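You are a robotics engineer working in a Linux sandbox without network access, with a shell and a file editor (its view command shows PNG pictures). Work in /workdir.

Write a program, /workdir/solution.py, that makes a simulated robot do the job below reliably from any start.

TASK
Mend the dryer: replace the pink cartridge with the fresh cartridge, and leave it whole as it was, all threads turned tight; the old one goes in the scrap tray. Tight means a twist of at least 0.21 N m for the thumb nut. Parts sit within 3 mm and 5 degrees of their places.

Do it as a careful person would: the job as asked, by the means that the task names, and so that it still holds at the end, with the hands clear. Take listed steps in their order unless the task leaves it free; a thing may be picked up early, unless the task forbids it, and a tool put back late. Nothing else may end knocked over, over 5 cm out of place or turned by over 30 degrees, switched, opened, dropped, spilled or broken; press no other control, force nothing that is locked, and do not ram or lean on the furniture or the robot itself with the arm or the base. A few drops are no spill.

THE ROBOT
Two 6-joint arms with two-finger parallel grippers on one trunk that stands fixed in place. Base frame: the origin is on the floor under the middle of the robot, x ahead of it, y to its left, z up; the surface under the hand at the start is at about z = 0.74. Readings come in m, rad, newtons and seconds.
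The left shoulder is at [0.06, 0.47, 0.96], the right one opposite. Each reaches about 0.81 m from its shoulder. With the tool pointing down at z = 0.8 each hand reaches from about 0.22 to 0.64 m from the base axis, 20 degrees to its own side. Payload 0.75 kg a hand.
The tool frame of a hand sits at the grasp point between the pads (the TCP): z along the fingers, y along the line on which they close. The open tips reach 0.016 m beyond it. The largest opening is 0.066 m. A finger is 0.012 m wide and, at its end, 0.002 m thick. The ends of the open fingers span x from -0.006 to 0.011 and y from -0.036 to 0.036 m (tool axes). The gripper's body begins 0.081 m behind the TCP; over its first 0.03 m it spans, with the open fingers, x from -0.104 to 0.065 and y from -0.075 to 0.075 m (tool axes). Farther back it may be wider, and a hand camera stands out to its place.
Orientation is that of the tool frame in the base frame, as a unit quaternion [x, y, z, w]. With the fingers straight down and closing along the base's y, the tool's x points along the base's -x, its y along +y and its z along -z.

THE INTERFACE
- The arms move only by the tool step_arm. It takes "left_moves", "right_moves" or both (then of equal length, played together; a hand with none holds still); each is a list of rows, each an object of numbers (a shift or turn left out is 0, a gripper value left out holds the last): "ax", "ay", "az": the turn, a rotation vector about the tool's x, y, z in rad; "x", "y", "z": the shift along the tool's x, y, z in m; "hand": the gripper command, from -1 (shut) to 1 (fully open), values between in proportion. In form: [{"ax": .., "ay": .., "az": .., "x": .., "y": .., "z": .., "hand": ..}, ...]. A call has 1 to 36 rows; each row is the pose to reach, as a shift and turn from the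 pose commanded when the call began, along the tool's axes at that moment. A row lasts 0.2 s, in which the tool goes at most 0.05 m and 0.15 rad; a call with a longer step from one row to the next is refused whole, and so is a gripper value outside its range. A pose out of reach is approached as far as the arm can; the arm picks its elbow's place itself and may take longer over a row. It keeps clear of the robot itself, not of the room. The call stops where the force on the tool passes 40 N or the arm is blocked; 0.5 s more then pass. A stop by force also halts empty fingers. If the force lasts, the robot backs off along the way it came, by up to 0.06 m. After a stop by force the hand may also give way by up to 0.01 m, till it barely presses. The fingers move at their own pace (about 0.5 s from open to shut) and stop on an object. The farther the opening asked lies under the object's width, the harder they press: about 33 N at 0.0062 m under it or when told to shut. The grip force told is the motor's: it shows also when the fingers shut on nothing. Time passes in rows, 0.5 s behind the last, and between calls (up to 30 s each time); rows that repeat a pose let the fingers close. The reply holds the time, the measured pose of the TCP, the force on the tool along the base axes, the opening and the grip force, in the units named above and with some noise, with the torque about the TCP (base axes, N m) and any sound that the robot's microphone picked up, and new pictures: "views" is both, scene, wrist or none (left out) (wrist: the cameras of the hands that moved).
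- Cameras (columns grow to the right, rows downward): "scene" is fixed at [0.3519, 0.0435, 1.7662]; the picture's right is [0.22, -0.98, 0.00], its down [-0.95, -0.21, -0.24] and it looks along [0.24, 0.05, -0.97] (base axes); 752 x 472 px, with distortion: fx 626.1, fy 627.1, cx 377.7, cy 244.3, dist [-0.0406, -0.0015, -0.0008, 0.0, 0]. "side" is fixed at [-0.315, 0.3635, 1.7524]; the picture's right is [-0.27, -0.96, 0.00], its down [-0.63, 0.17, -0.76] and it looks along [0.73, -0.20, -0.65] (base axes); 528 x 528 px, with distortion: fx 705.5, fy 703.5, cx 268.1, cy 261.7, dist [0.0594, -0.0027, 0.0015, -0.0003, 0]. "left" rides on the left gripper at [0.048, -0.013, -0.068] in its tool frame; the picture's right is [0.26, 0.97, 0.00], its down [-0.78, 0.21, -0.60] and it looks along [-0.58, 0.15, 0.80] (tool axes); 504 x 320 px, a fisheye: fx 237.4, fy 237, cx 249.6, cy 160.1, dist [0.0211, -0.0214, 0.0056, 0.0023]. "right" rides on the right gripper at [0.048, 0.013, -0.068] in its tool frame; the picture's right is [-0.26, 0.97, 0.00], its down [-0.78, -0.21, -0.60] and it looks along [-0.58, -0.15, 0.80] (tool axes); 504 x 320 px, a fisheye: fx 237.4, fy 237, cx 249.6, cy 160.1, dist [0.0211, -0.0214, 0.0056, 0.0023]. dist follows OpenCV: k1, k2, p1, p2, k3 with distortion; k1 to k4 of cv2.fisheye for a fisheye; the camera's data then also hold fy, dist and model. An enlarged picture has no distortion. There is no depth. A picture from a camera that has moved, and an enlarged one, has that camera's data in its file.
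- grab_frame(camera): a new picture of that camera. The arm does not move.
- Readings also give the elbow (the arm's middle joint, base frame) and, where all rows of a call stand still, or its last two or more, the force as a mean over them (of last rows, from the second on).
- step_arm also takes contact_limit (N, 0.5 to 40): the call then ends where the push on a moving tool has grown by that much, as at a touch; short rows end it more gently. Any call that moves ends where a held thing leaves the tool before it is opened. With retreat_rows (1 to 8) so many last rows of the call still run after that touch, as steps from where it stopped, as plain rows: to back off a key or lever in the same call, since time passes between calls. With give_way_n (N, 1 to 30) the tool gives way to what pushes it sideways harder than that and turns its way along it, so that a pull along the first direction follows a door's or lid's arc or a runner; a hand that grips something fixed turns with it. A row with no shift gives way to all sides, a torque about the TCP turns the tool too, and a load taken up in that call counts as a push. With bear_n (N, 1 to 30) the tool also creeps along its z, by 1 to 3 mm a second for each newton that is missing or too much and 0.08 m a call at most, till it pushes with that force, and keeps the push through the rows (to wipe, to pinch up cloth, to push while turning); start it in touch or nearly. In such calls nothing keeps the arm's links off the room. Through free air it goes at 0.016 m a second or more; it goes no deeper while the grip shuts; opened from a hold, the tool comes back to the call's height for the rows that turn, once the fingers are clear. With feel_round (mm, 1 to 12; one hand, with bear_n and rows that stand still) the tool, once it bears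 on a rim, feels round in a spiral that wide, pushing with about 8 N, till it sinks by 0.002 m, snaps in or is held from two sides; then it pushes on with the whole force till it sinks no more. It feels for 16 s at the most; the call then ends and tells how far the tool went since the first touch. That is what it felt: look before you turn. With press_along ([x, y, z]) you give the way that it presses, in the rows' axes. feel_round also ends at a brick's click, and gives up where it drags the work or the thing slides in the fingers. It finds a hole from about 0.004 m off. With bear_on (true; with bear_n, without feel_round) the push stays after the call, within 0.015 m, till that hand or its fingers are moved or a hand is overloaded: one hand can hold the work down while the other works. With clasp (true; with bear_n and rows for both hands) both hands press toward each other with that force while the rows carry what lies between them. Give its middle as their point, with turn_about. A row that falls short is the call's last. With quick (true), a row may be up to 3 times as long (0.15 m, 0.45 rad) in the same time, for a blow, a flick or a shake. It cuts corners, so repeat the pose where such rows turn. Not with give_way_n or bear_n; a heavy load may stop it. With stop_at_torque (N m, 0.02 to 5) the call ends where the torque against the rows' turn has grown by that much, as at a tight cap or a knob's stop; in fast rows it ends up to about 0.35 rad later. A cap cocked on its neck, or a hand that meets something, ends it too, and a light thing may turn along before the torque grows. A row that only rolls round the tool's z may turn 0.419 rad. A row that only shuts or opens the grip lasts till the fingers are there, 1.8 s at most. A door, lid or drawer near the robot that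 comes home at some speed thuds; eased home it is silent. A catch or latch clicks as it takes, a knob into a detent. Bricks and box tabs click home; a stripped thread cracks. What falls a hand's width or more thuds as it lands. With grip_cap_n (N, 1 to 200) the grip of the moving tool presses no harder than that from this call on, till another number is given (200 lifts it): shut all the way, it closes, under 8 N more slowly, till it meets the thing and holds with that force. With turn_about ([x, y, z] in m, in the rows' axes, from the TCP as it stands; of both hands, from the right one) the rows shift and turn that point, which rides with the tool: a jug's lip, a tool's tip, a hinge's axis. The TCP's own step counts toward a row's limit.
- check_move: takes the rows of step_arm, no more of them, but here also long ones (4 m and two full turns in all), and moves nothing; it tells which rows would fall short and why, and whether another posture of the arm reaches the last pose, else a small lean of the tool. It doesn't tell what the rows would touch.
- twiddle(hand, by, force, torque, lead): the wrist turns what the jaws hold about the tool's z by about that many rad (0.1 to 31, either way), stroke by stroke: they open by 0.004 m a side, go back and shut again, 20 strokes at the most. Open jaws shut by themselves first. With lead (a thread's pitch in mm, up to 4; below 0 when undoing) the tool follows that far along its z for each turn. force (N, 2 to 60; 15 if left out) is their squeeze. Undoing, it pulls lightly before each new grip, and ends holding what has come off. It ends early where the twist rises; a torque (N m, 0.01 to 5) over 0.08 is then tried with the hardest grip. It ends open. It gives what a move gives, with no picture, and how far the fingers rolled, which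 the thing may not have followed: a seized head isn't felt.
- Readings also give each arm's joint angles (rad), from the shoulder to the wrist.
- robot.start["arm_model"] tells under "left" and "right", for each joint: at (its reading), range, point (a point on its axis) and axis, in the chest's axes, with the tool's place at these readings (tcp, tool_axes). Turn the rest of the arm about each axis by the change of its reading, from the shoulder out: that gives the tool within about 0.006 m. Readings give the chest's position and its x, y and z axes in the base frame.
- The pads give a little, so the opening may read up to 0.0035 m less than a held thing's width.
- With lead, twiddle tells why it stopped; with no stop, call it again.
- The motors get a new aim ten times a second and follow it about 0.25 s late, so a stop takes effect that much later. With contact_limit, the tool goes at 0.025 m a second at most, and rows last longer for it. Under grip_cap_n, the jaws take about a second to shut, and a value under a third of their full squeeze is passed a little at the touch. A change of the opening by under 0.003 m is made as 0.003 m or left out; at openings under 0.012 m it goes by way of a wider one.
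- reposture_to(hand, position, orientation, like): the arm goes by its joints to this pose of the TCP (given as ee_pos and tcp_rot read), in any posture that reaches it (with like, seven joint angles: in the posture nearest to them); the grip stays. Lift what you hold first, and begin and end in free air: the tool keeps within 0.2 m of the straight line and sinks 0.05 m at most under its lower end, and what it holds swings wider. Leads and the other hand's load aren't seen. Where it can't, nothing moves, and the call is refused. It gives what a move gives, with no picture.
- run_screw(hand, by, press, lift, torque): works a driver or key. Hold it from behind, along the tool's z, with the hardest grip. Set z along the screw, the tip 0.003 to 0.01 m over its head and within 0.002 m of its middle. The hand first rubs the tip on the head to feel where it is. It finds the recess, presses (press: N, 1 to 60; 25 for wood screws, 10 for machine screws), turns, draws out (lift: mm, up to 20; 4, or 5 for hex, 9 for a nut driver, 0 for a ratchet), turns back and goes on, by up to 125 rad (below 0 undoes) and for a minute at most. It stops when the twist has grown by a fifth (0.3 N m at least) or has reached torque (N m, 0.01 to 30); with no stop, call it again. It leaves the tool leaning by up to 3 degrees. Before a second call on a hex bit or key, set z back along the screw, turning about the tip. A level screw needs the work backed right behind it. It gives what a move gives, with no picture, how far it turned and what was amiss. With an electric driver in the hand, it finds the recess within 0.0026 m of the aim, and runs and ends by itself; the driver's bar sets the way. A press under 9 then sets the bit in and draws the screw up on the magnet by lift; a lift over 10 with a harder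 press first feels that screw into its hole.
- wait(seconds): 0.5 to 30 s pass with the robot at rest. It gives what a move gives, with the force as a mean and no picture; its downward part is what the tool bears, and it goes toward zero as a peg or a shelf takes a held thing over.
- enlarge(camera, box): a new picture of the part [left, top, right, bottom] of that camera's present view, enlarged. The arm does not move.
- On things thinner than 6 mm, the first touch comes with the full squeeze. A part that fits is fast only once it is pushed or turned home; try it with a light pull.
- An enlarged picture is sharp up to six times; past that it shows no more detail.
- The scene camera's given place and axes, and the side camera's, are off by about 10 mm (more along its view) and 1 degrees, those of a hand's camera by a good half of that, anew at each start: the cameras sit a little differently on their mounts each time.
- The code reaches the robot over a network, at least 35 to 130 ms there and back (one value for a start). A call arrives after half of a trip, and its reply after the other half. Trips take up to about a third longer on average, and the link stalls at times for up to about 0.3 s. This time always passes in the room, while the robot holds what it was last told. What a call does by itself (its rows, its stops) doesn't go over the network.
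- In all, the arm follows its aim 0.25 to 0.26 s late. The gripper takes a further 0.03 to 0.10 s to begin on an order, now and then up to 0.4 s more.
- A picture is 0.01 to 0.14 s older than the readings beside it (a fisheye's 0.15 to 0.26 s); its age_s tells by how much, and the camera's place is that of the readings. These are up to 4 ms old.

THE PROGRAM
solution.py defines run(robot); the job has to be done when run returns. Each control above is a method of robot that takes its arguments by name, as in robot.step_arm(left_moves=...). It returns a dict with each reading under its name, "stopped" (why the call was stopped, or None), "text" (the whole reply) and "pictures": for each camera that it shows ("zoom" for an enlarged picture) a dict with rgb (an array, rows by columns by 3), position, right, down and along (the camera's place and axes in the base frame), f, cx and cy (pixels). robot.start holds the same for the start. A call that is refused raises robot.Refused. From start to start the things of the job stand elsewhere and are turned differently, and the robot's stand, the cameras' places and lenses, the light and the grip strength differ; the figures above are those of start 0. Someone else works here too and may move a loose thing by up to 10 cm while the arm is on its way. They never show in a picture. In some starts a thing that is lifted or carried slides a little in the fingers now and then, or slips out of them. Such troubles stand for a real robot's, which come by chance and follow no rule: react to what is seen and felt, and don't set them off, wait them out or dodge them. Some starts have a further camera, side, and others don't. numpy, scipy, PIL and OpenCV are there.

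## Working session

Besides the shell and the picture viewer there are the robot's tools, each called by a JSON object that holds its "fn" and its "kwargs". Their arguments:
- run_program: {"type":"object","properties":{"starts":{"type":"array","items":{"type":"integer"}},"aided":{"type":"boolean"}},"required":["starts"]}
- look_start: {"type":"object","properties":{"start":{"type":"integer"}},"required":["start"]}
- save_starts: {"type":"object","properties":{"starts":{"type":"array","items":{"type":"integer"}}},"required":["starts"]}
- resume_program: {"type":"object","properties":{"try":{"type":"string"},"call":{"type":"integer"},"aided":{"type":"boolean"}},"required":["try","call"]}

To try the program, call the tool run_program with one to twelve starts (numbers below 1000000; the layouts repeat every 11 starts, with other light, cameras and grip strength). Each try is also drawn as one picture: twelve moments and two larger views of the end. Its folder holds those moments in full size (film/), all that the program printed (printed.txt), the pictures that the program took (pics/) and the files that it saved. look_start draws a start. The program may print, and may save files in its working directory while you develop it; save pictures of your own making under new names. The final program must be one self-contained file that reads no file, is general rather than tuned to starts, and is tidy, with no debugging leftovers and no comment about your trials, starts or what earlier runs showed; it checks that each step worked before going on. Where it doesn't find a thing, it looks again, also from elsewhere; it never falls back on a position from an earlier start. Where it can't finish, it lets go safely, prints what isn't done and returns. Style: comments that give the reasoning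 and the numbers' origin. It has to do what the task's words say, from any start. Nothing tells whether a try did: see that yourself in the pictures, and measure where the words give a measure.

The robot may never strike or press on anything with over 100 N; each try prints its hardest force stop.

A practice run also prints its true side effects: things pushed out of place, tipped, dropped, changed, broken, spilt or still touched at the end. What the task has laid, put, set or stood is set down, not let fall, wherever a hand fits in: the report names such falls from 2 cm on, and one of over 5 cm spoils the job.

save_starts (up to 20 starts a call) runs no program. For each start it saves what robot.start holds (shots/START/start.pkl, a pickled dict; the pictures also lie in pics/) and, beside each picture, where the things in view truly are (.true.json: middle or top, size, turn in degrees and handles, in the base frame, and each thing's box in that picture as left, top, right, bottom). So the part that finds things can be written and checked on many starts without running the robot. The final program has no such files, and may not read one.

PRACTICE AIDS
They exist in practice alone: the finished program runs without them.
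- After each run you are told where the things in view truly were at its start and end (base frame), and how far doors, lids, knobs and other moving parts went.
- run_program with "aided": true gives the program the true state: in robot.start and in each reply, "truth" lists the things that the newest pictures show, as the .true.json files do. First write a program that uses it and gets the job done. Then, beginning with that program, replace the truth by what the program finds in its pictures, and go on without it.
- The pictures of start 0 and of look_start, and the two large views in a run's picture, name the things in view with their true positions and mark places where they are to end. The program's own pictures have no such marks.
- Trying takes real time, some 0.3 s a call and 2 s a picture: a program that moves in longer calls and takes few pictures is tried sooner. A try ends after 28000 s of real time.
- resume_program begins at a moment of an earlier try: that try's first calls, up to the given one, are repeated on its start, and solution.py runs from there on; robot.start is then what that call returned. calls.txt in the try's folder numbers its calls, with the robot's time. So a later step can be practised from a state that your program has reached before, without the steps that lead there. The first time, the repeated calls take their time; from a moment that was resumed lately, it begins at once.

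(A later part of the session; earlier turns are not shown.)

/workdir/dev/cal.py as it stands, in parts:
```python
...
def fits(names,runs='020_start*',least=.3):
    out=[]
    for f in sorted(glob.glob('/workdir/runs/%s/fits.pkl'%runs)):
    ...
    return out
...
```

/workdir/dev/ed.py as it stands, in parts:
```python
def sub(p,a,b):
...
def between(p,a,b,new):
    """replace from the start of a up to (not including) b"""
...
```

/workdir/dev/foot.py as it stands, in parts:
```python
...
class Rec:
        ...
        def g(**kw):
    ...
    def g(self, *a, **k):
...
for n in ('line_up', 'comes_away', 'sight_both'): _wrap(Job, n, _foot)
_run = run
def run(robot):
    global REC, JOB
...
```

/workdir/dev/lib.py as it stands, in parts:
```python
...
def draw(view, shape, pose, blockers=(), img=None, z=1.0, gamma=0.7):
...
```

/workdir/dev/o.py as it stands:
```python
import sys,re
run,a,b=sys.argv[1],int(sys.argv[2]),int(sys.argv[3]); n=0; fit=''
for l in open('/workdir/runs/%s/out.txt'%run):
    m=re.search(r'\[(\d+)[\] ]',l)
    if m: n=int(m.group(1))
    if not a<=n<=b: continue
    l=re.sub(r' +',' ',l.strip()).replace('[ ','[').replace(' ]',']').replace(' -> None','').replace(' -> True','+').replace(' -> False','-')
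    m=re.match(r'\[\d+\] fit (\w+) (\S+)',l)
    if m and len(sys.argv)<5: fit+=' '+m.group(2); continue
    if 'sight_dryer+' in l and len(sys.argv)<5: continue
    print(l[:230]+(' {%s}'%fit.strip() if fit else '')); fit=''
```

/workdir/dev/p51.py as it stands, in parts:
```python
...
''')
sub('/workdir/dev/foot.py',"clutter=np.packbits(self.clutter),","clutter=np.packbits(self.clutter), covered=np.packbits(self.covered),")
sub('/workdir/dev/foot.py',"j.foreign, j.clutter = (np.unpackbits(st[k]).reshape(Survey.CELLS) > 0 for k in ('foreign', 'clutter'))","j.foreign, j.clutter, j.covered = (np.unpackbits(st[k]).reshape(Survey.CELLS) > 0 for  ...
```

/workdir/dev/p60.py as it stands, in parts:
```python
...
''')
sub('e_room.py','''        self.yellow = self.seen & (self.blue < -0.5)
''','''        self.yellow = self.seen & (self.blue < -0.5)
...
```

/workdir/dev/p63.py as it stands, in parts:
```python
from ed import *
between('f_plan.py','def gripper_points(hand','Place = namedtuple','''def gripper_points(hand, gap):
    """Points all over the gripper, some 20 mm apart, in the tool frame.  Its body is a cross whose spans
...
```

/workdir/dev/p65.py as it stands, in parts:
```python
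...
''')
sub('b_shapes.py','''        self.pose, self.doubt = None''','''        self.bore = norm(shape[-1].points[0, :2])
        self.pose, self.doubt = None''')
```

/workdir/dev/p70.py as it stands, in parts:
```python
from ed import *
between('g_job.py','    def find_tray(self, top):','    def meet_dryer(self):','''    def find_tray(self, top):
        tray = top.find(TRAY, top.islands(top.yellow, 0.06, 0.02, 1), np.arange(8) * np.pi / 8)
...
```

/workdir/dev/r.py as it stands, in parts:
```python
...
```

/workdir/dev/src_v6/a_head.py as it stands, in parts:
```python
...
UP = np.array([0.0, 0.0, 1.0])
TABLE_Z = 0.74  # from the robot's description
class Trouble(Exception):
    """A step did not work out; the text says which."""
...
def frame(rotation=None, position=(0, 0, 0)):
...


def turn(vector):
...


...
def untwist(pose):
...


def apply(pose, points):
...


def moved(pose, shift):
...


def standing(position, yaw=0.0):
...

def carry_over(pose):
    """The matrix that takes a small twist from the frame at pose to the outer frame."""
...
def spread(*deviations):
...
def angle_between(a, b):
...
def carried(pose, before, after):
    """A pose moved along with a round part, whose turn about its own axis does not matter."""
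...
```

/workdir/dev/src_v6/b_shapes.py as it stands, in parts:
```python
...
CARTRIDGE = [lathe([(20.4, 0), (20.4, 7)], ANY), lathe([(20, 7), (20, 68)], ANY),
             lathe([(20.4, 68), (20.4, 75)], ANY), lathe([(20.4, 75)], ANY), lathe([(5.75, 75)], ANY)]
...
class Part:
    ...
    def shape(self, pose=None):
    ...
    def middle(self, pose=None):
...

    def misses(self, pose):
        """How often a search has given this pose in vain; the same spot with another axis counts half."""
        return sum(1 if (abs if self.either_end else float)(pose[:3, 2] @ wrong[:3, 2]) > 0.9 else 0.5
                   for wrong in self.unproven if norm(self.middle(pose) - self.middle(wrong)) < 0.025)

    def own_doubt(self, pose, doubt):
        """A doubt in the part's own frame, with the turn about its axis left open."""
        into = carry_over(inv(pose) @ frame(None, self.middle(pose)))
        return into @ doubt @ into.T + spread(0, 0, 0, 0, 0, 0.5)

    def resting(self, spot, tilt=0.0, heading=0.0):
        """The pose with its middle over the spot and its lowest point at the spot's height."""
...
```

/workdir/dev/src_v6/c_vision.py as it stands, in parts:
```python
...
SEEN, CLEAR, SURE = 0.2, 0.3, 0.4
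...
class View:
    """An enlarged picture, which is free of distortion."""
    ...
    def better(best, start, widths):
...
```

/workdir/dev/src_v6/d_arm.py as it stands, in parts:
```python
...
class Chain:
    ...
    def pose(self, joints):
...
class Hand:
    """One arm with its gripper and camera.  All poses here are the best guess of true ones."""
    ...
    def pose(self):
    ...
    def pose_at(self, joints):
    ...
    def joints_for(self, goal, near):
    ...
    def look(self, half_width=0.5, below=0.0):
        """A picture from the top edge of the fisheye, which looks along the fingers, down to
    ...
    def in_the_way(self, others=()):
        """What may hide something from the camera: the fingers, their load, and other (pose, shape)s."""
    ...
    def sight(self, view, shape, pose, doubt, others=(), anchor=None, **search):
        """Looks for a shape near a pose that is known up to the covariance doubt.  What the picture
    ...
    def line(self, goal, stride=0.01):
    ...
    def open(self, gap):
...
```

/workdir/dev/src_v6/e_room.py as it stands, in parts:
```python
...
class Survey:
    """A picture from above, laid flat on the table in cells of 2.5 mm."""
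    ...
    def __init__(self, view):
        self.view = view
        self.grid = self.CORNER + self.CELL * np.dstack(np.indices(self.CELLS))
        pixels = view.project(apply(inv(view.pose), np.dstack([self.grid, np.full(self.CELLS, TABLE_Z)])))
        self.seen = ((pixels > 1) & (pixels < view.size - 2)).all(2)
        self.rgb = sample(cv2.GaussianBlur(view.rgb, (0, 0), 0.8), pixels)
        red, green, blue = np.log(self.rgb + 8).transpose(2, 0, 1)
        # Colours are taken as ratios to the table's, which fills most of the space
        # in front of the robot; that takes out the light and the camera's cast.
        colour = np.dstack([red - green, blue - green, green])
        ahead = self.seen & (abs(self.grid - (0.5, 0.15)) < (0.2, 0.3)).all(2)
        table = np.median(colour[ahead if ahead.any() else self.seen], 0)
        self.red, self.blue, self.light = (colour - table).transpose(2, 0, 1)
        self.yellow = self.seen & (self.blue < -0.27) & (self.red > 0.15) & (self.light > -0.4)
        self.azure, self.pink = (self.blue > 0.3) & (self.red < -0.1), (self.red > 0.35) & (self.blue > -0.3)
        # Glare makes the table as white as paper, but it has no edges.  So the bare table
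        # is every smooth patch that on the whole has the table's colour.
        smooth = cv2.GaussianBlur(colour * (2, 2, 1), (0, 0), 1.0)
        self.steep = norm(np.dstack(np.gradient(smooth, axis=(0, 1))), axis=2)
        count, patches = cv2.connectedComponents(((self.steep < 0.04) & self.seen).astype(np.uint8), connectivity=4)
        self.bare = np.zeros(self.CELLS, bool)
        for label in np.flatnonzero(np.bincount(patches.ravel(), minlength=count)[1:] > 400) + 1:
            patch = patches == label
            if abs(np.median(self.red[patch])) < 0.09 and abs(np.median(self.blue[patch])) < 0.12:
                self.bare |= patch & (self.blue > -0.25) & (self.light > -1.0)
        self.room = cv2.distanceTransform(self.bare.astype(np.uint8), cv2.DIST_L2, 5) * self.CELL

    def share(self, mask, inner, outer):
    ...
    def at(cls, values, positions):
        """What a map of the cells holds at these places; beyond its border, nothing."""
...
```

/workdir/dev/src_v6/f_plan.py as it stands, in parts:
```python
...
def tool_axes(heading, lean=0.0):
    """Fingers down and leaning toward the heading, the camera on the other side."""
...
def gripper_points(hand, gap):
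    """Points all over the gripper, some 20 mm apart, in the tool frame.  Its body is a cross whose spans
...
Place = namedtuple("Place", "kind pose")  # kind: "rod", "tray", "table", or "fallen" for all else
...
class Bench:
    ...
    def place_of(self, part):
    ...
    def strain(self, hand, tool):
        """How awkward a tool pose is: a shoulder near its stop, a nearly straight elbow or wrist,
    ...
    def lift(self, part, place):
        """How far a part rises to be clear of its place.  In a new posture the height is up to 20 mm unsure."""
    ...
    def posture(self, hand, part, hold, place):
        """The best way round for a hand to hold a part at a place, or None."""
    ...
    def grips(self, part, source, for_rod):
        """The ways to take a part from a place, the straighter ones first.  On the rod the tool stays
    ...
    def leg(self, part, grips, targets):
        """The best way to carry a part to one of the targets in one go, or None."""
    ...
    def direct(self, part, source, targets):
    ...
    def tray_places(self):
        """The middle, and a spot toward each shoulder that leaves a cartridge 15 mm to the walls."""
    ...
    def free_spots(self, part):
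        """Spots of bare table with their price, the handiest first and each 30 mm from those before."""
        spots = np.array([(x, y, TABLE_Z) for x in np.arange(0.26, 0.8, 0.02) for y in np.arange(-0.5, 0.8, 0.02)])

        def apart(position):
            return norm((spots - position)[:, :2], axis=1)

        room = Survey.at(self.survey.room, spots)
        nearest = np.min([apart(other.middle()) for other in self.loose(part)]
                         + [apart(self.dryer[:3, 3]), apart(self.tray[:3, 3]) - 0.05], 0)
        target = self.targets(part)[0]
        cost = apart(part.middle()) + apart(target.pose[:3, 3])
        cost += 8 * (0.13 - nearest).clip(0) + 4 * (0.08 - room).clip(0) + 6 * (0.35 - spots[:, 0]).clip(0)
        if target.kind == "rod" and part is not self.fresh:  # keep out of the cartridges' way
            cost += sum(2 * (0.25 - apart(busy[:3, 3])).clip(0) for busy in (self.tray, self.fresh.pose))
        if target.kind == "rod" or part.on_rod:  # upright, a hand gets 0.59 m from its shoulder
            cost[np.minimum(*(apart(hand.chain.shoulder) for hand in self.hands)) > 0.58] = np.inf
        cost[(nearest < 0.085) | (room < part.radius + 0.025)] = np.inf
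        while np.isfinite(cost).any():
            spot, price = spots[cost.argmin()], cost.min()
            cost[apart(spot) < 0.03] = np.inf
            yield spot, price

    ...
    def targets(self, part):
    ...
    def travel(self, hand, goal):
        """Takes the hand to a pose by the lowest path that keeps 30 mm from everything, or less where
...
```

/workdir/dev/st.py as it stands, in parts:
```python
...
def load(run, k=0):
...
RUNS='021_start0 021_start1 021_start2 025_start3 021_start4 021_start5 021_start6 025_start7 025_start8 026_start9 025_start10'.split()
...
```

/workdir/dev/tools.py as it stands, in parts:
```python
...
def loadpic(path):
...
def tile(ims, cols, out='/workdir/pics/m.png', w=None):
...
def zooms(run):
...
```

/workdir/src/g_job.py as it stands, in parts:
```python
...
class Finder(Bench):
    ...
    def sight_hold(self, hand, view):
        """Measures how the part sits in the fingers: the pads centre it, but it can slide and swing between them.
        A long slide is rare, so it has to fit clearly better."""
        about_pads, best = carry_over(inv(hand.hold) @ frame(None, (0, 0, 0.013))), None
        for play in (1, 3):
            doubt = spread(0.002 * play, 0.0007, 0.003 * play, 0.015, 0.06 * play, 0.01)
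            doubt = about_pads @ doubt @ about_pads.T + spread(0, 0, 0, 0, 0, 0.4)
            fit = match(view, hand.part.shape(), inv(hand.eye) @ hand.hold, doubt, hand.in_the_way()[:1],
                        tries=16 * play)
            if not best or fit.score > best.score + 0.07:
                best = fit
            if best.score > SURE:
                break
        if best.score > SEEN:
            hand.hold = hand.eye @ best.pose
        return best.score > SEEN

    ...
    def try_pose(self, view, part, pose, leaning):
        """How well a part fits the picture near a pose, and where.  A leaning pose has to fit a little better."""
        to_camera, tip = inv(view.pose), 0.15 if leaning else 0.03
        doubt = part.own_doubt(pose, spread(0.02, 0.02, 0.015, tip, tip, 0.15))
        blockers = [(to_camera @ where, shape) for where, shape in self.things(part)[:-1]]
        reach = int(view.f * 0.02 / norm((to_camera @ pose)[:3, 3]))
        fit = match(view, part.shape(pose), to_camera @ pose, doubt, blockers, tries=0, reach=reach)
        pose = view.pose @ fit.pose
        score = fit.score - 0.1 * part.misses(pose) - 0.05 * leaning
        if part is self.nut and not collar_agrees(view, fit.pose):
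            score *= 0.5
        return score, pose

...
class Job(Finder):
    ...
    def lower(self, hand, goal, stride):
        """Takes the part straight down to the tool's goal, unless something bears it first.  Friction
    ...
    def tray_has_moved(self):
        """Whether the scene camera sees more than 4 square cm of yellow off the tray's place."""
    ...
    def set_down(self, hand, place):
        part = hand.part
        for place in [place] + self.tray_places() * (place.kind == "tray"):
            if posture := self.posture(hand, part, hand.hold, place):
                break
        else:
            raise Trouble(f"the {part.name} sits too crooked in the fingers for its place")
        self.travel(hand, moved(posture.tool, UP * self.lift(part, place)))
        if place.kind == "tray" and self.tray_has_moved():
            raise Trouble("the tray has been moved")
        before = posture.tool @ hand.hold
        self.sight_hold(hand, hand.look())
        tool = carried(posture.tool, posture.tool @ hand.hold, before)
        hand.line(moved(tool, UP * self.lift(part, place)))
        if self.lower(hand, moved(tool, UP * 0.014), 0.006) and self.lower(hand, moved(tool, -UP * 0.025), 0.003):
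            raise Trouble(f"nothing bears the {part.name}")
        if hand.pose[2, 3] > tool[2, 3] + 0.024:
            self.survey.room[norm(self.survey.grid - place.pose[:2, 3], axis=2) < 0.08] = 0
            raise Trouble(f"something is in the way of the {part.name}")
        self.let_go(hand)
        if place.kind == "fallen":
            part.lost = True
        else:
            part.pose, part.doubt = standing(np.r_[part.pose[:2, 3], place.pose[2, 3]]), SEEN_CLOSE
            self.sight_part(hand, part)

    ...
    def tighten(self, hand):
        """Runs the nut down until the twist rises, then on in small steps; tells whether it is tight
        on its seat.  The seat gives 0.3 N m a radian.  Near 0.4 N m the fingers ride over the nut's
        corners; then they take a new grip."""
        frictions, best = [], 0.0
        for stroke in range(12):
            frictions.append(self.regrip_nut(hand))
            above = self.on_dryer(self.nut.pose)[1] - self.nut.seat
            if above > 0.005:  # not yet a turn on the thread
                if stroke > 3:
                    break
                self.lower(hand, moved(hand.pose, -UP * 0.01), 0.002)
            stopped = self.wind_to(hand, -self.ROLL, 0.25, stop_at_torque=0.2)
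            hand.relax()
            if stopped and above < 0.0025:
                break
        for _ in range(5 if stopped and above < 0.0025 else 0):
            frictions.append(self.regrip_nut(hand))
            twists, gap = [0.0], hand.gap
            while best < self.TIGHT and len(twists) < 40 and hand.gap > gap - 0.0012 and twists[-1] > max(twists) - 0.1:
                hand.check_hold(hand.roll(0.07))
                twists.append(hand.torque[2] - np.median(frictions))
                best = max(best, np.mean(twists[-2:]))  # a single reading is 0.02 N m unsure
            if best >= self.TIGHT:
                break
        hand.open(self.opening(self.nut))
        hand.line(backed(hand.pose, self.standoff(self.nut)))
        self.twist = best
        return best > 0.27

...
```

```bash
cd /workdir/dev && python3 o.py 034_start30 228 264 | cut -c1-190 | grep -v spot; cat > t93.py <<'E'
from st import *
np.set_printoptions(precision=0)
j=load('034_start30',4); part=j.fresh; print(part.pose[:3,3]*1e3,[p.pose[:2,3]*1e3 for p in j.parts])
src=j.place_of(part); G=list(j.grips(part,src,False)); print([(g.hand.side[0],round(np.degrees(g.lean)),round(g.cost,1)) for g in G])
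for spot,price in itertools.islice(j.free_spots(part),60):
    place=Place('table',standing(spot)); there=j.leg(part,G,[place]); on=there and j.direct(part,place,j.targets(part))
    print(spot[:2]*1e3,'%.2f'%price,there and '%.1f'%there.cost,on and '%.1f'%on.cost,end=' | ')
E
python3 t93.py
```

```text
[228] sight_part pink [-131.8 -192.3 4.] tilt 0.1 err [-0.6 -0.3 0.3 -3.1 -0.1 -1.4] {0.63}
[228 t384] bring fresh rod
[228] plan -> Leg(5.54 left lean 25 table[420. 660. 740.]) (16s)
[228 t384] pick fresh left lean 25
[231] sight_part fresh [77.3 -130.8 -0.3] tilt 0.1 err [-2. -2.3 2.7 -2.8 -0.6 -1.2] {0.52}
[236] sight_part fresh [77.4 -130.5 -0.3] tilt 0.1 err [-2.2 -3.1 2.8 -3. -0.7 -1.2] {0.54}
[240] sight_hold+ pinch [3.8 0.1 13.4] tilt [-24.4 0.4] gap 38.9 {0.53}
[240 t421] set_down L table[420. 660. 740.]
[244] sight_hold- pinch [3.8 0.1 13.4] tilt [-24.4 0.4] gap 38.9 {0.13 0.19}
[247] lower+ foot [-101. 396.4 13.2] tilt [0.1 -0.4] dz 4.4 lat 1.3
[255] lower- foot [-96.7 395.9 -1.8] tilt [-0.9 -0.7] dz 3.2 4.2 3.1 3.2 1.3 -0.1 -0.0 0.2 lat 2.6 1.7 2.1 1.2 1.6 4.1 4.2 4.2
Trying again: the fresh cartridge is not where it was {0.15 0.17}
[260 t460] get_clear L fresh
[261 t464] get_clear R fresh
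[261 t464] search fresh
[595. 126. 740.] [array([384., 379.]), array([361., 259.]), array([344., 548.]), array([389.,  74.]), array([595., 126.])]
[('l', 15, np.float64(0.7)), ('l', 25, np.float64(0.4)), ('l', 30, np.float64(0.4)), ('l', 35, np.float64(0.7)), ('l', 40, np.float64(0.9)), ('l', 45, np.float64(1.0)), ('l', 55, np.float64(2.2))]
[ 520. -120.] 0.64 6.5 None | [ 480. -120.] 0.67 2.0 None | [ 440. -120.] 0.69 1.4 None | [ 400. -100.] 0.75 0.8 None | [ 540. -160.] 0.80 None None | [ 500. -160.] 0.82 None None | [ 460. -160.] 0.85 6.1 None | [360. -80.] 0.97 0.8 None | [340. 460.] 1.08 1.2 0.2 | [420. 660.] 1.09 1.1 0.1 | [380. 660.] 1.15 1.1 0.0 | [340. 680.] 1.19 1.1 0.0 | [300. 340.] 1.20 1.1 0.1 | [300. 440.] 1.22 1.2 0.2 | [280. 200.] 1.23 1.1 0.0 | [260. 340.] 1.25 1.1 0.1 | [400. 620.] 1.30 1.1 0.1 | [280. 380.] 1.30 1.1 0.1 | [260. 420.] 1.34 1.1 0.1 | [280. 300.] 1.34 1.1 0.0 | [340. 640.] 1.35 1.1 0.2 | [300. 680.] 1.40 1.1 0.0 | [260. 240.] 1.42 1.1 0.2 | [260. 160.] 1.44 1.1 0.2 | [260. 460.] 1.47 1.2 0.2 | [300. 640.] 1.55 1.1 0.2 | [300. 720.] 1.59 1.1 0.0 | [260. 660.] 1.65 1.1 0.1 | [260.  20.] 1.66 1.0 0.2 | [260. 700.] 1.71 1.1 0.0 | [260. 500.] 1.72 1.9 0.1 | [260. 620.] 1.77 1.3 0.2 | [260. 740.] 1.83 1.1 0.0 | [260. 580.] 1.87 2.0 0.2 | [260. 780.] 1.96 1.1 0.0 | 
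```

```bash
cd /workdir/dev && cat t43.py; echo ------; cat t57.py; echo -----; cat drop.py; python3 r.py 034_start24 | cut -c1-150
```

```text
from st import *
def case(seed):
    rng=np.random.default_rng(seed); i=seed%11; k=int(rng.integers(8)); j=load(RUNS[i],k)
    part,goal=((j.nut,'table'),(j.lid,'table'),(j.jacket,'table'),(j.pink,'tray'),(j.fresh,'rod'),(j.jacket,'rod'),(j.lid,'rod'),(j.nut,'rod'))[k]
    part.on_rod=False; tilt=rng.choice(part.rests[1:])
    while True:
        spot=j.dryer[:3,3]+np.r_[rng.normal(size=2)*.13+(-.05,-.03),0]; h=rng.uniform(0,6.28); part.pose=part.resting(spot,tilt,h)
        gap=j.clearance(apply(part.pose,part.skin),j.things(part))
        if gap>0 and j.place_of(part).kind=='fallen' and Survey.at(j.survey.table_top(),spot) and not Survey.at(j.clutter,spot): break
    return j,part,goal,'%d L%d %s %.0f %s h%.0f gap %.0f reach %.2f %.2f:'%(seed,i,part.name[:3],np.degrees(tilt),(spot[:2]*100).round().astype(int),np.degrees(h),gap*1e3,*[norm((spot-x.chain.shoulder)[:2]) for x in j.hands])
if __name__=='__main__':
  for seed in eval(sys.argv[1]):
    j,part,goal,s=case(seed); print(s,go(j,part,goal),flush=True)
------
from st import *
def case(seed):
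    rng=np.random.default_rng(seed); i=seed%11; k=int(rng.integers(4,8)); j=load(RUNS[i],k)
    part,goal=((j.nut,'table'),(j.lid,'table'),(j.jacket,'table'),(j.pink,'tray'),(j.fresh,'rod'),(j.jacket,'rod'),(j.lid,'rod'),(j.nut,'rod'))[k]
    p0=part.pose
    while True:
        h=rng.uniform(0,6.28); part.pose=moved(p0,rng.uniform(.06,.1)*np.array([np.cos(h),np.sin(h),0])); spot=part.pose[:3,3]
        gap=j.clearance(apply(part.pose,part.skin),j.things(part))
        if gap>0.01 and j.place_of(part).kind=='table' and Survey.at(j.survey.table_top(),spot) and not Survey.at(j.clutter,spot): break
    return j,part,goal,'%d L%d %s %s gap %.0f reach %.2f %.2f:'%(seed,i,part.name[:3],(spot[:2]*100).round().astype(int),gap*1e3,*[norm((spot-x.chain.shoulder)[:2]) for x in j.hands])
if __name__=='__main__':
  for seed in eval(sys.argv[1]):
    j,part,goal,s=case(seed); print(s,go(j,part,goal),flush=True)
-----


# ---- deliberate drops, to practise the recovery
import random
def main(robot):
    rng = random.Random(int(robot.start['left_ee_pos'][0] * 1e5) + SEED)
    todo = {k: rng.uniform(0.03, 0.4 if k[1] == 'rod' else 0.33) for k in rng.sample(LEGS, COUNT)}; print('[0] drops', todo)
    cur = {}; bring = Job.bring; send = Hand.send; truth = {}
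    def b(self, part, goal):
        cur['key'] = (part.name.split()[0], goal); cur['n'] = 0; bring(self, part, goal)
    Job.bring = b
    def s(self, rows, **o):
        key = cur.get('key')
        if self.part and key in todo and 'x' in rows[0]:
            p = np.array([[0, 0, 0]] + [[r['x'], r['y'], r['z']] for r in rows]); d = np.cumsum(norm(np.diff(p, axis=0), axis=1))
            if d[-1] > 0.02 and d[-1] > todo[key]:
                k = int(np.searchsorted(d, todo.pop(key))); rows = [dict(r) for r in rows[:k + 1]]; rows[-1]['hand'] = min(1.0, (self.gap + 0.02) / 0.033 - 1)
                send(self, rows); P = self.pose @ self.hold
                print('[%d] DROP' % REC.n, key, 'foot', ((P[:3, 3] - (0, 0, TABLE_Z)) * 1e3).round(0), 'off rod %.0f' % (JOB.on_dryer(P)[0] * 1e3)); send(self, [dict(x=0.)] * 4); send(self, [dict(hand=-1.)]); return 'the held thing left the tool'
            if d[-1] > 0.02: todo[key] -= d[-1]
        return send(self, rows, **o)
    Hand.send = s
    search = Job.search
    def se(self, part):
        cur['n'] += 1
        if cur['n'] > 5: raise Trouble('harness: too many searches')
        try: return search(self, part)
        finally:
            t = robot.grab_frame(camera='scene').get('truth', [])
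            for q in (t if isinstance(t, list) else t.get('things', [])):
                if part.name.split()[0] in q.get('name', ''): print('    [%d] TRUE' % REC.n, (np.array(q['centre']) * 1e3).round(0), 'tilt', q.get('tilt'))
    Job.search = se
    _run(robot)
LEGS = [('nut', 'table'), ('lid', 'table'), ('jacket', 'table'), ('pink', 'tray'), ('fresh', 'rod'), ('jacket', 'rod'), ('lid', 'rod'), ('nut', 'rod')]
SEED, COUNT = 2, 6
== 034_start24
[291] STOP stopped in row 5 (left hand): the held thing left the tool; the commanded pose is now the measured one
  [297] search -> True fallen [654 59 760] tilt 90 (17s) 0.59
Trying again: no hand can take the fresh cartridge where it has to go
  [299] search -> True fallen [654 59 760] tilt 90 (4s) 0.49
Trying again: no hand can take the fresh cartridge where it has to go
  [306] search -> False fallen [654 59 760] tilt 90 (15s) 0.40 0.58 0.08 0.10 0.09 0.21
Trying again: no hand can take the fresh cartridge where it has to go
  [339] search -> False fallen [654 59 760] tilt 90 (74s) 0.29 0.58 0.10 0.12 0.11 0.18 0.26 0.13 0.26 0.18 0.00 0.06 0.30
Trying again: no hand can take the fresh cartridge where it has to go
  [373] search -> False fallen [651 53 779] tilt 52 LEANING (65s) 0.27 0.58 0.09 0.14 0.12 0.16 0.18 0.12 0.29 0.18 0.01 0.04 0.24
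  [373] plan -> Leg(7.88 left lean -42 table[480 100 740]) (10s) 
Trying again: the fresh cartridge is not where it was
  [416] search -> False tray [591 -186 760] tilt 90 LEANING (82s) 0.17 0.58 0.08 0.10 0.09 0.21 0.16 0.13 0.17 0.21 0.06 0.06 0.29
  [416] plan -> Leg(15.73 right lean -55 table[340 -60 740]) (10s) 
Trying again: the fresh cartridge is not where it was
  [429] search -> False rod [555 233 809] tilt 0 (27s) 0.18 0.58 0.09 0.11 0.20 0.17
  [429] plan -> Leg(0.17 left lean 5 rod[555.1 232.7 771]) 
Trying again: the fresh cartridge is not where it was
  [469] search -> False fallen [655 61 771] tilt 71 LEANING (71s) 0.29 0.09 0.58 0.11 0.10 0.08 0.16 0.12 0.05 0.00 0.06 0.18
  [469] plan -> Leg(18.49 left lean 48 table[480 100 740]) (7s) 
  [475] plan -> Leg(10.56 left lean -90 fallen[393.5 -126.5 760.4]) (23s) 
  [523] search -> True fallen [419 -113 760] tilt 90 (16s) 0.69
  [523] plan -> Leg(6.90 right lean -55 table[340 -60 740]) (10s) 
  [556] plan -> Leg(0.41 left lean 10 rod[555.1 232.7 771]) 
[577] STOP stopped in row 5 (left hand): the held thing left the tool; the commanded pose is now the measured one
  [583] search -> True table [334 -63 778] tilt 0 (12s) 0.56
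  [583] plan -> Leg(0.32 left lean 5 rod[555.1 232.7 771]) 
```

```bash
cd /workdir/dev && export OMP_NUM_THREADS=1; (timeout 560 python3 t43.py "range(1000,1100)" > o1.txt 2>&1 &  timeout 560 python3 t43.py "range(1100,1200)" > o2.txt 2>&1; wait); cat o1.txt o2.txt | wc -l; grep -h FAIL o1.txt o2.txt
```

```text
109
1032 L9 pin 90 [66  4] h257 gap 140 reach 0.74 0.79:  FAIL 2s
1041 L7 nut 180 [63 30] h98 gap 0 reach 0.60 0.96:  FAIL 2s
1106 L6 jac 90 [66  0] h280 gap 50 reach 0.76 0.76:  FAIL 2s
1112 L1 lid 136 [70  9] h355 gap 25 reach 0.74 0.85:  FAIL 1s
1133 L0 nut 90 [73 10] h214 gap 71 reach 0.77 0.88:  FAIL 1s
```

```bash
cd /workdir/dev && cat > t94.py <<'E'
from st import *
np.set_printoptions(precision=2)
j=load(RUNS[2],4); h=j.left; h.error[:]=0
for slant in range(0,86,8):
    best=None
    for r in np.arange(.5,.9,.005):
        ax=tool_axes(-.6,np.radians(slant)); tip=h.chain.shoulder*(1,1,0)+r*np.array([np.cos(-.6),np.sin(-.6),0])+UP*.755
        tool=frame(ax,tip-0.013*ax[:,2]); q=j.joints_for(h,tool); m=untwist(inv(tool)@h.pose_at(q))
        if norm(m[:3])<.002 and norm(m[3:])<.02: best=(r,q,apply(tool,gripper_points(h,.05))[:,2].min()-.74,j.strain(h,tool))
    print(slant,best)
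E
python3 t94.py
```

```text
0 (np.float64(0.6000000000000001), array([ 0.6 ,  1.2 ,  0.53, -0.  ,  1.41, -0.  ]), np.float64(0.01200000000000001), np.float64(3.0813052379018626))
8 (np.float64(0.6300000000000001), array([ 0.6 ,  1.2 ,  0.54, -0.  ,  1.25, -0.  ]), np.float64(0.010915810986094732), np.float64(3.0568766516475336))
16 (np.float64(0.6550000000000001), array([ 0.6 ,  1.2 ,  0.56, -0.  ,  1.11, -0.  ]), np.float64(0.009911116065649095), np.float64(2.996433109422381))
24 (np.float64(0.6800000000000002), array([ 0.6 ,  1.19,  0.6 , -0.  ,  0.93, -0.  ]), np.float64(0.009005470482465805), np.float64(2.788402637636809))
32 (np.float64(0.7050000000000002), array([ 0.6 ,  1.2 ,  0.64,  0.  ,  0.74, -0.  ]), np.float64(0.008216501597665071), np.float64(2.7430267975783265))
40 (np.float64(0.7250000000000002), array([ 0.6 ,  1.2 ,  0.7 ,  0.  ,  0.53, -0.  ]), np.float64(0.007559565793150869), np.float64(2.553376538760262))
48 (np.float64(0.7350000000000002), array([ 0.6 ,  1.19,  0.78,  0.  ,  0.33, -0.  ]), np.float64(0.007047449577104348), np.float64(2.856889445664002))
56 (np.float64(0.7450000000000002), array([ 0.6 ,  1.2 ,  0.86,  0.  ,  0.11, -0.  ]), np.float64(0.00025606102687458776), inf)
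64 (np.float64(0.7400000000000002), array([ 0.6 ,  1.19,  0.98, -0.  , -0.14, -0.  ]), np.float64(-0.012735632734210411), inf)
72 (np.float64(0.7350000000000002), array([ 0.6 ,  1.2 ,  1.06, -0.  , -0.37, -0.  ]), np.float64(-0.025187483952938683), inf)
80 (np.float64(0.7150000000000002), array([ 0.6 ,  1.2 ,  1.2 , -0.  , -0.64, -0.  ]), np.float64(-0.03685713150910841), inf)
```

```bash
cd /workdir/dev && cat > t95.py <<'E'
from st import *
j=load(RUNS[2],4); h=j.left; part=j.fresh
for name,tilt in (('fresh',90),('jacket',90),('lid',136),('lid',180),('nut',90),('nut',180)):
  j=load(RUNS[2],4); h=j.left; part=getattr(j,name); j.fresh.pose=j.fresh.pose if part is j.fresh else None; print(name,tilt)
  for r in (.62,.66,.68,.70,.72,.74):
    s=''
    for hd in (range(0,180,15) if part.either_end else range(0,360,30) if tilt<180 else [0]):
        a=-.65; spot=h.chain.shoulder*(1,1,0)+r*np.array([np.cos(a),np.sin(a),0])+UP*TABLE_Z
        part.pose=part.resting(spot,np.radians(tilt),a+np.radians(hd)); G=[g for g in j.grips(part,j.place_of(part),False)]
        s+='%3d'%len(G)
    print('  ',r,s,flush=True)
E
python3 t95.py
```

```text
fresh 90
   0.62   3  7  7 11 14 10 12 12 13 13  9  7
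   0.66   4  4  7 12 14 14 12 14 11  8 10  6
   0.68   5  4  6 14 15 14 12 11 10  9  8  9
   0.7   4  5  9 13 11 10  7  7  6  4  8  8
   0.72   3  3  6 11  7  1  2  1  2  6  6  6
   0.74   2  4  4  4  0  0  0  0  0  2  4  6
jacket 90
   0.62   8 16 20 25 29 29 23 19 17 16 11  9
   0.66   5 13 16 22 26 25 19 19 14 10 10  7
   0.68   6 13 16 24 24 22 13 15  9  8  7  8
   0.7   4 11 14 19 21 13  7  8  8  4  7  7
   0.72   3  7  9 18 12  3  2  3  3  4  5  5
   0.74   3  7  7  7  5  1  3  1  0  2  3  6
lid 136
   0.62   1  2  7  6  3  6  3  4  5  7  4  2
   0.66   2  3  4  4  6  4  2  4  6  5  5  4
   0.68   2  3  6  6  5  2  4  2  7  6  6  2
   0.7   0  3  4  3  2  3  3  3  4  6  4  3
   0.72   1  3  2  2  1  1  2  1  2  4  1  2
   0.74   1  0  0  0  0  0  0  0  1  0  0  0
lid 180
   0.62   2
   0.66   3
   0.68   3
   0.7   3
   0.72   2
   0.74   1
nut 90
   0.62   2  4  5  5  3  4  1  3  4  5  3  5
   0.66   2  3  6  2  3  6  2  2  6  2  3  5
   0.68   2  2  6  2  3  5  3  5  7  2  3  3
   0.7   2  2  0  2  0  3  3  4  0  2  0  2
   0.72   1  1  0  0  0  3  2  4  0  0  0  1
   0.74   0  0  0  0  0  0  1  0  0  0  0  0
nut 180
   0.62   2
   0.66   3
   0.68   3
   0.7   1
   0.72   1
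   0.74   0
```

```bash
cd /workdir/dev && python3 o.py 034_start30 318 332 x | cut -c1-190 | grep -v spot; grep -n "STOP" ../runs/034_start30/out.txt | cut -c1-100; cat j.py; cat fl.py; python3 j.py 034_start30 319 332
```

```text
[318] search+ fallen [457. 669. 760.] tilt 90 (36s)
[318] plan -> Leg(16.95 left lean -35 table[420. 660. 740.]) (12s)
[318 t697] pick fresh left lean -35
[322] fit cart 0.54 [-27.7 2.7 -5.7 4.5]
[322] sight_part fresh [-38.4 376.9 20.4] tilt 90.1 err [9.7 10.8 -0.1 0.9 0.2 1.]
[331] STOP stopped in row 5 (left hand): the force on the tool passed its limit at 40 N (the readings are from after the stop); the commanded pose is now the measured one
Trying again: the left arm was stopped: stopped in row 5 (left hand): the force on the tool passed its limit at 40 N (the readings are from after the stop); the commanded pose is now the mea
[331 t731] get_clear L fresh
[332 t733] get_clear R fresh
[332 t733] search fresh
71:   [182] STOP stopped in row 16 (left hand): the held thing left the tool; the commanded pose is 
179:   [331] STOP stopped in row 5 (left hand): the force on the tool passed its limit at 40 N (the 
242:   [407] STOP stopped in row 7 (left hand): the force on the tool passed its limit at 45 N (the 
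import pickle,sys,numpy as np
np.set_printoptions(precision=3,suppress=True,linewidth=200)
L=pickle.load(open('/workdir/runs/%s/log.pkl'%sys.argv[1],'rb'))
for e in L[int(sys.argv[2]):int(sys.argv[3])+1]:
    r=e['rep']; s='right' if 'right_moves' in e['kw'] else 'left'
    if s+'_joint angles' in r: print(e['n'],e['name'][:5],np.delete(r[s+'_joint angles'],2),np.array(r[s+'_ee_pos'])*1e3,[l for l in r.get('text','').split('\n') if 'short' in l or 'reach' in l][:1])
# fl.py run a b: readings per call
from tools import *
import sys
from scipy.spatial.transform import Rotation
for e in loadlog('/workdir/runs/'+sys.argv[1]):
    if int(sys.argv[2])<=e['n']<=int(sys.argv[3]) and e['name']=='step_arm':
        s='left' if 'left_moves' in e['kw'] else 'right'; r=e['rep']; rows=e['kw'][s+'_moves']; R=Rotation.from_quat(r[s+'_tcp_rot']).as_matrix()
        print(e['n'],s[0],len(rows),{k:round(v*1e3,1) for k,v in rows[-1].items() if k in('x','y','z','hand')},(np.array(r[s+'_ee_pos'])*1e3).round(1),'F',r[s+'_ft_force'],'gap %.1f'%(r[s+'_finger_gap']*1e3),'xz %.2f yz %.2f'%(R[2,0],R[2,1]),'STOP'*bool(r['stopped']))
319 step_ [-1.037  0.347  1.972  1.058  1.171 -2.238] [388.2 709.2 898.3] []
320 step_ [-1.045  0.567  1.986  1.154  1.058 -2.482] [385.1 713.1 811. ] []
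321 wait [-1.045  0.567  1.984  1.154  1.058 -2.482] [385.2 713.3 811. ] []
323 step_ [-1.038  0.592  1.988  1.215  1.091 -2.566] [393.  707.4 811.4] []
324 step_ [-1.007  0.572  2.005  1.18   1.103 -2.496] [393.7 688.7 813.7] []
325 step_ [-1.005  0.567  2.018  1.176  1.108 -2.496] [391.3 684.3 814.3] []
326 step_ [-1.007  0.572  2.009  1.164  1.119 -2.491] [390.8 684.1 814.2] []
327 step_ [-1.009  0.576  1.998  1.148  1.131 -2.477] [390.2 684.6 814.5] []
328 step_ [-1.011  0.583  1.984  1.134  1.143 -2.463] [390.1 686.  814.9] []
329 step_ [-1.012  0.569  2.012  1.169  1.11  -2.487] [390.  687.5 814. ] []
330 step_ [-1.014  0.565  2.014  1.162  1.107 -2.48 ] [388.8 687.2 814.2] []
331 step_ [-0.988  0.592  1.993  1.234  1.089 -2.546] [405.6 690.8 811.8] []
332 step_ [-0.99   0.482  2.009  1.185  1.122 -2.44 ] [403.8 689.3 849.5] []
```

```bash
cd /workdir/dev && cat > p71.py <<'E'
from ed import *
between('b_shapes.py','    def misses(self, pose):','    def own_doubt','''    def misses(self, pose, sight=UP):
        """How often a search has given this pose in vain, as far as can be told along a line of sight.
        The same spot with another axis counts half."""
        return sum(1 if (abs if self.either_end else float)(pose[:3, 2] @ wrong[:3, 2]) > 0.9 else 0.5
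                   for wrong in self.unproven
                   if norm(np.cross(self.middle(pose) - self.middle(wrong), sight)) < 0.025 * norm(sight))

''')
sub('g_job.py','part.misses(pose) - 0.05','part.misses(pose, (pose - view.pose)[:3, 3]) - 0.05')
sub('f_plan.py','''        room = Survey.at(self.survey.room, spots)
''','''        room = Survey.at(self.survey.room, spots)
        off_clutter = Survey.at(Survey.depth(~self.clutter), spots)
''')
sub('f_plan.py','''        if target.kind == "rod" and part is not self.fresh:''','''        cost += 4 * (0.16 - off_clutter).clip(0)  # the gripper's body needs that much
        if target.kind == "rod" and part is not self.fresh:''')
sub('e_room.py','''        self.room = cv2.distanceTransform(self.bare.astype(np.uint8), cv2.DIST_L2, 5) * self.CELL
''','''        self.room = self.depth(self.bare)

    @classmethod
    def depth(cls, mask):
        """For each cell, how far inside the mask it lies."""
        return cv2.distanceTransform(mask.astype(np.uint8), cv2.DIST_L2, 5).clip(max=1000) * cls.CELL
''')
between('g_job.py','        A long slide is rare, so it has to fit clearly better."""','        if best.score > SEEN:\n            hand.hold','''        A long slide or a wide swing is rare, so it has to fit clearly better."""
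        about_pads, best = carry_over(inv(hand.hold) @ frame(None, (0, 0, 0.013))), None
        for play, sway, enough in ((1, 0.06, SURE), (3, 0.18, CLEAR), (3, 0.5, 0)):
            doubt = spread(0.002 * play, 0.0007, 0.003 * play, 0.015, sway, 0.01)
            doubt = about_pads @ doubt @ about_pads.T + spread(0, 0, 0, 0, 0, 0.4)
            fit = match(view, hand.part.shape(), inv(hand.eye) @ hand.hold, doubt, hand.in_the_way()[:1],
                        tries=16 * play)
            if not best or fit.score > best.score + 0.07:
                best = fit
            if best.score > enough:
                break
''')
between('g_job.py','''        for place in [place] + self.tray_places() * (place.kind == "tray"):''','''        hand.line(moved(tool, UP * self.lift(part, place)))
        if self.lower(hand, moved(tool, UP * 0.014)''','''        for _ in range(3):  # a part that has swung on the way calls for another posture
            for place in [place] + self.tray_places() * (place.kind == "tray"):
                if posture := self.posture(hand, part, hand.hold, place):
                    break
            else:
                raise Trouble(f"the {part.name} sits too crooked in the fingers for its place")
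            self.travel(hand, moved(posture.tool, UP * self.lift(part, place)))
            before = posture.tool @ hand.hold
            self.sight_hold(hand, hand.look())
            tool = carried(posture.tool, posture.tool @ hand.hold, before)
            if angle_between(tool[:3, 2], posture.tool[:3, 2]) < 0.15:
                break
        if place.kind == "tray" and self.tray_has_moved():
            raise Trouble("the tray has been moved")
''')
E
python3 p71.py; cat > t96.py <<'E'
from st import *
r='/workdir/runs/034_start30'; j=load('034_start30',4); h=j.left; F=[f for f in pickle.load(open(r+'/fits.pkl','rb')) if f['n']==244][0]
v=View(loadpic([f for e,f in zooms(r) if e['n']==244][0])); h.part=j.fresh; h.hold=h.eye@F['expected']; h.gap=.0389; b=h.hold
_m=match
def match(*a,**k):
    f=_m(*a,**k); print(f.score); return f
import lib; lib.match=match
t=time.time(); print(j.sight_hold(h,v),np.degrees(angle_between(b[:3,2],h.hold[:3,2])),apply(h.hold,UP*.054)*1e3,time.time()-t)
tile([draw(v,CARTRIDGE,inv(h.eye)@h.hold)],1)
E
python3 t96.py
```

```text
0.13456180015267272
0.19410603751966615
0.2541699236023848
True 24.030702085774017 [-1.3974  0.8896 11.6314] 2.806727170944214
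```

View /workdir/pics/m.png

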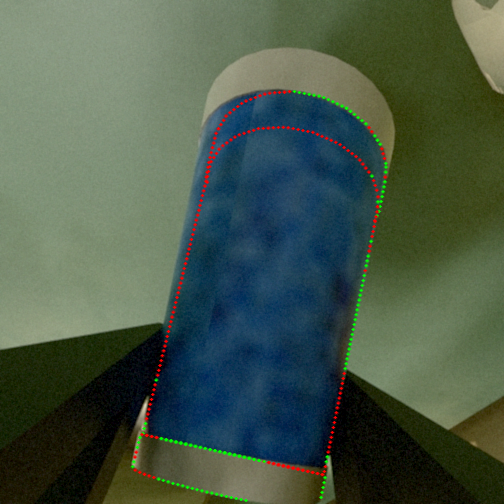

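```bash
cd /workdir/dev && cat > p72.py <<'E'
from ed import *
between('g_job.py','        about_pads, best = carry_over(inv(hand.hold)','        if best.score > SEEN:\n            hand.hold','''        pads, best = frame(None, (0, 0, 0.013)), None
        about_pads = carry_over(inv(hand.hold) @ pads)
        for play, swung in [(1, 0), (3, 0)] + [(2, side * angle) for angle in (0.4, 0.7, 1.0) for side in (1, -1)]:
            if best and best.score > (CLEAR if swung else SURE):
                break
            doubt = spread(0.002 * play, 0.0007, 0.003 * play, 0.015, 0.06 * play, 0.01)
            doubt = about_pads @ doubt @ about_pads.T + spread(0, 0, 0, 0, 0, 0.4)
            hold = pads @ frame(turn([0, swung, 0])) @ inv(pads) @ hand.hold
            fit = match(view, hand.part.shape(), inv(hand.eye) @ hold, doubt, hand.in_the_way()[:1], tries=16 * play)
            if not best or fit.score > best.score + 0.07:
                best = fit
''')
E
python3 p72.py; python3 t96.py
```

```text
0.13456180015267272
0.19410603751966615
0.5359213275453346
True 28.747339814528864 [ 1.9191  0.0591 10.4754] 2.7683839797973633
```

```bash
cd /workdir/dev && python3 - <<'E'
from ed import *
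sub('g_job.py','        self.twist = best\n','')
sub('/workdir/dev/foot.py',"_run = run\n","""_line = Hand.line
def line(self, *a):
    f = sys._getframe(1)
    if f.f_code.co_name == 'tighten': JOB.twist = f.f_locals['best']
    return _line(self, *a)
Hand.line = line
_run = run
""")
E
./mk.sh
```

```text
(no output)
```

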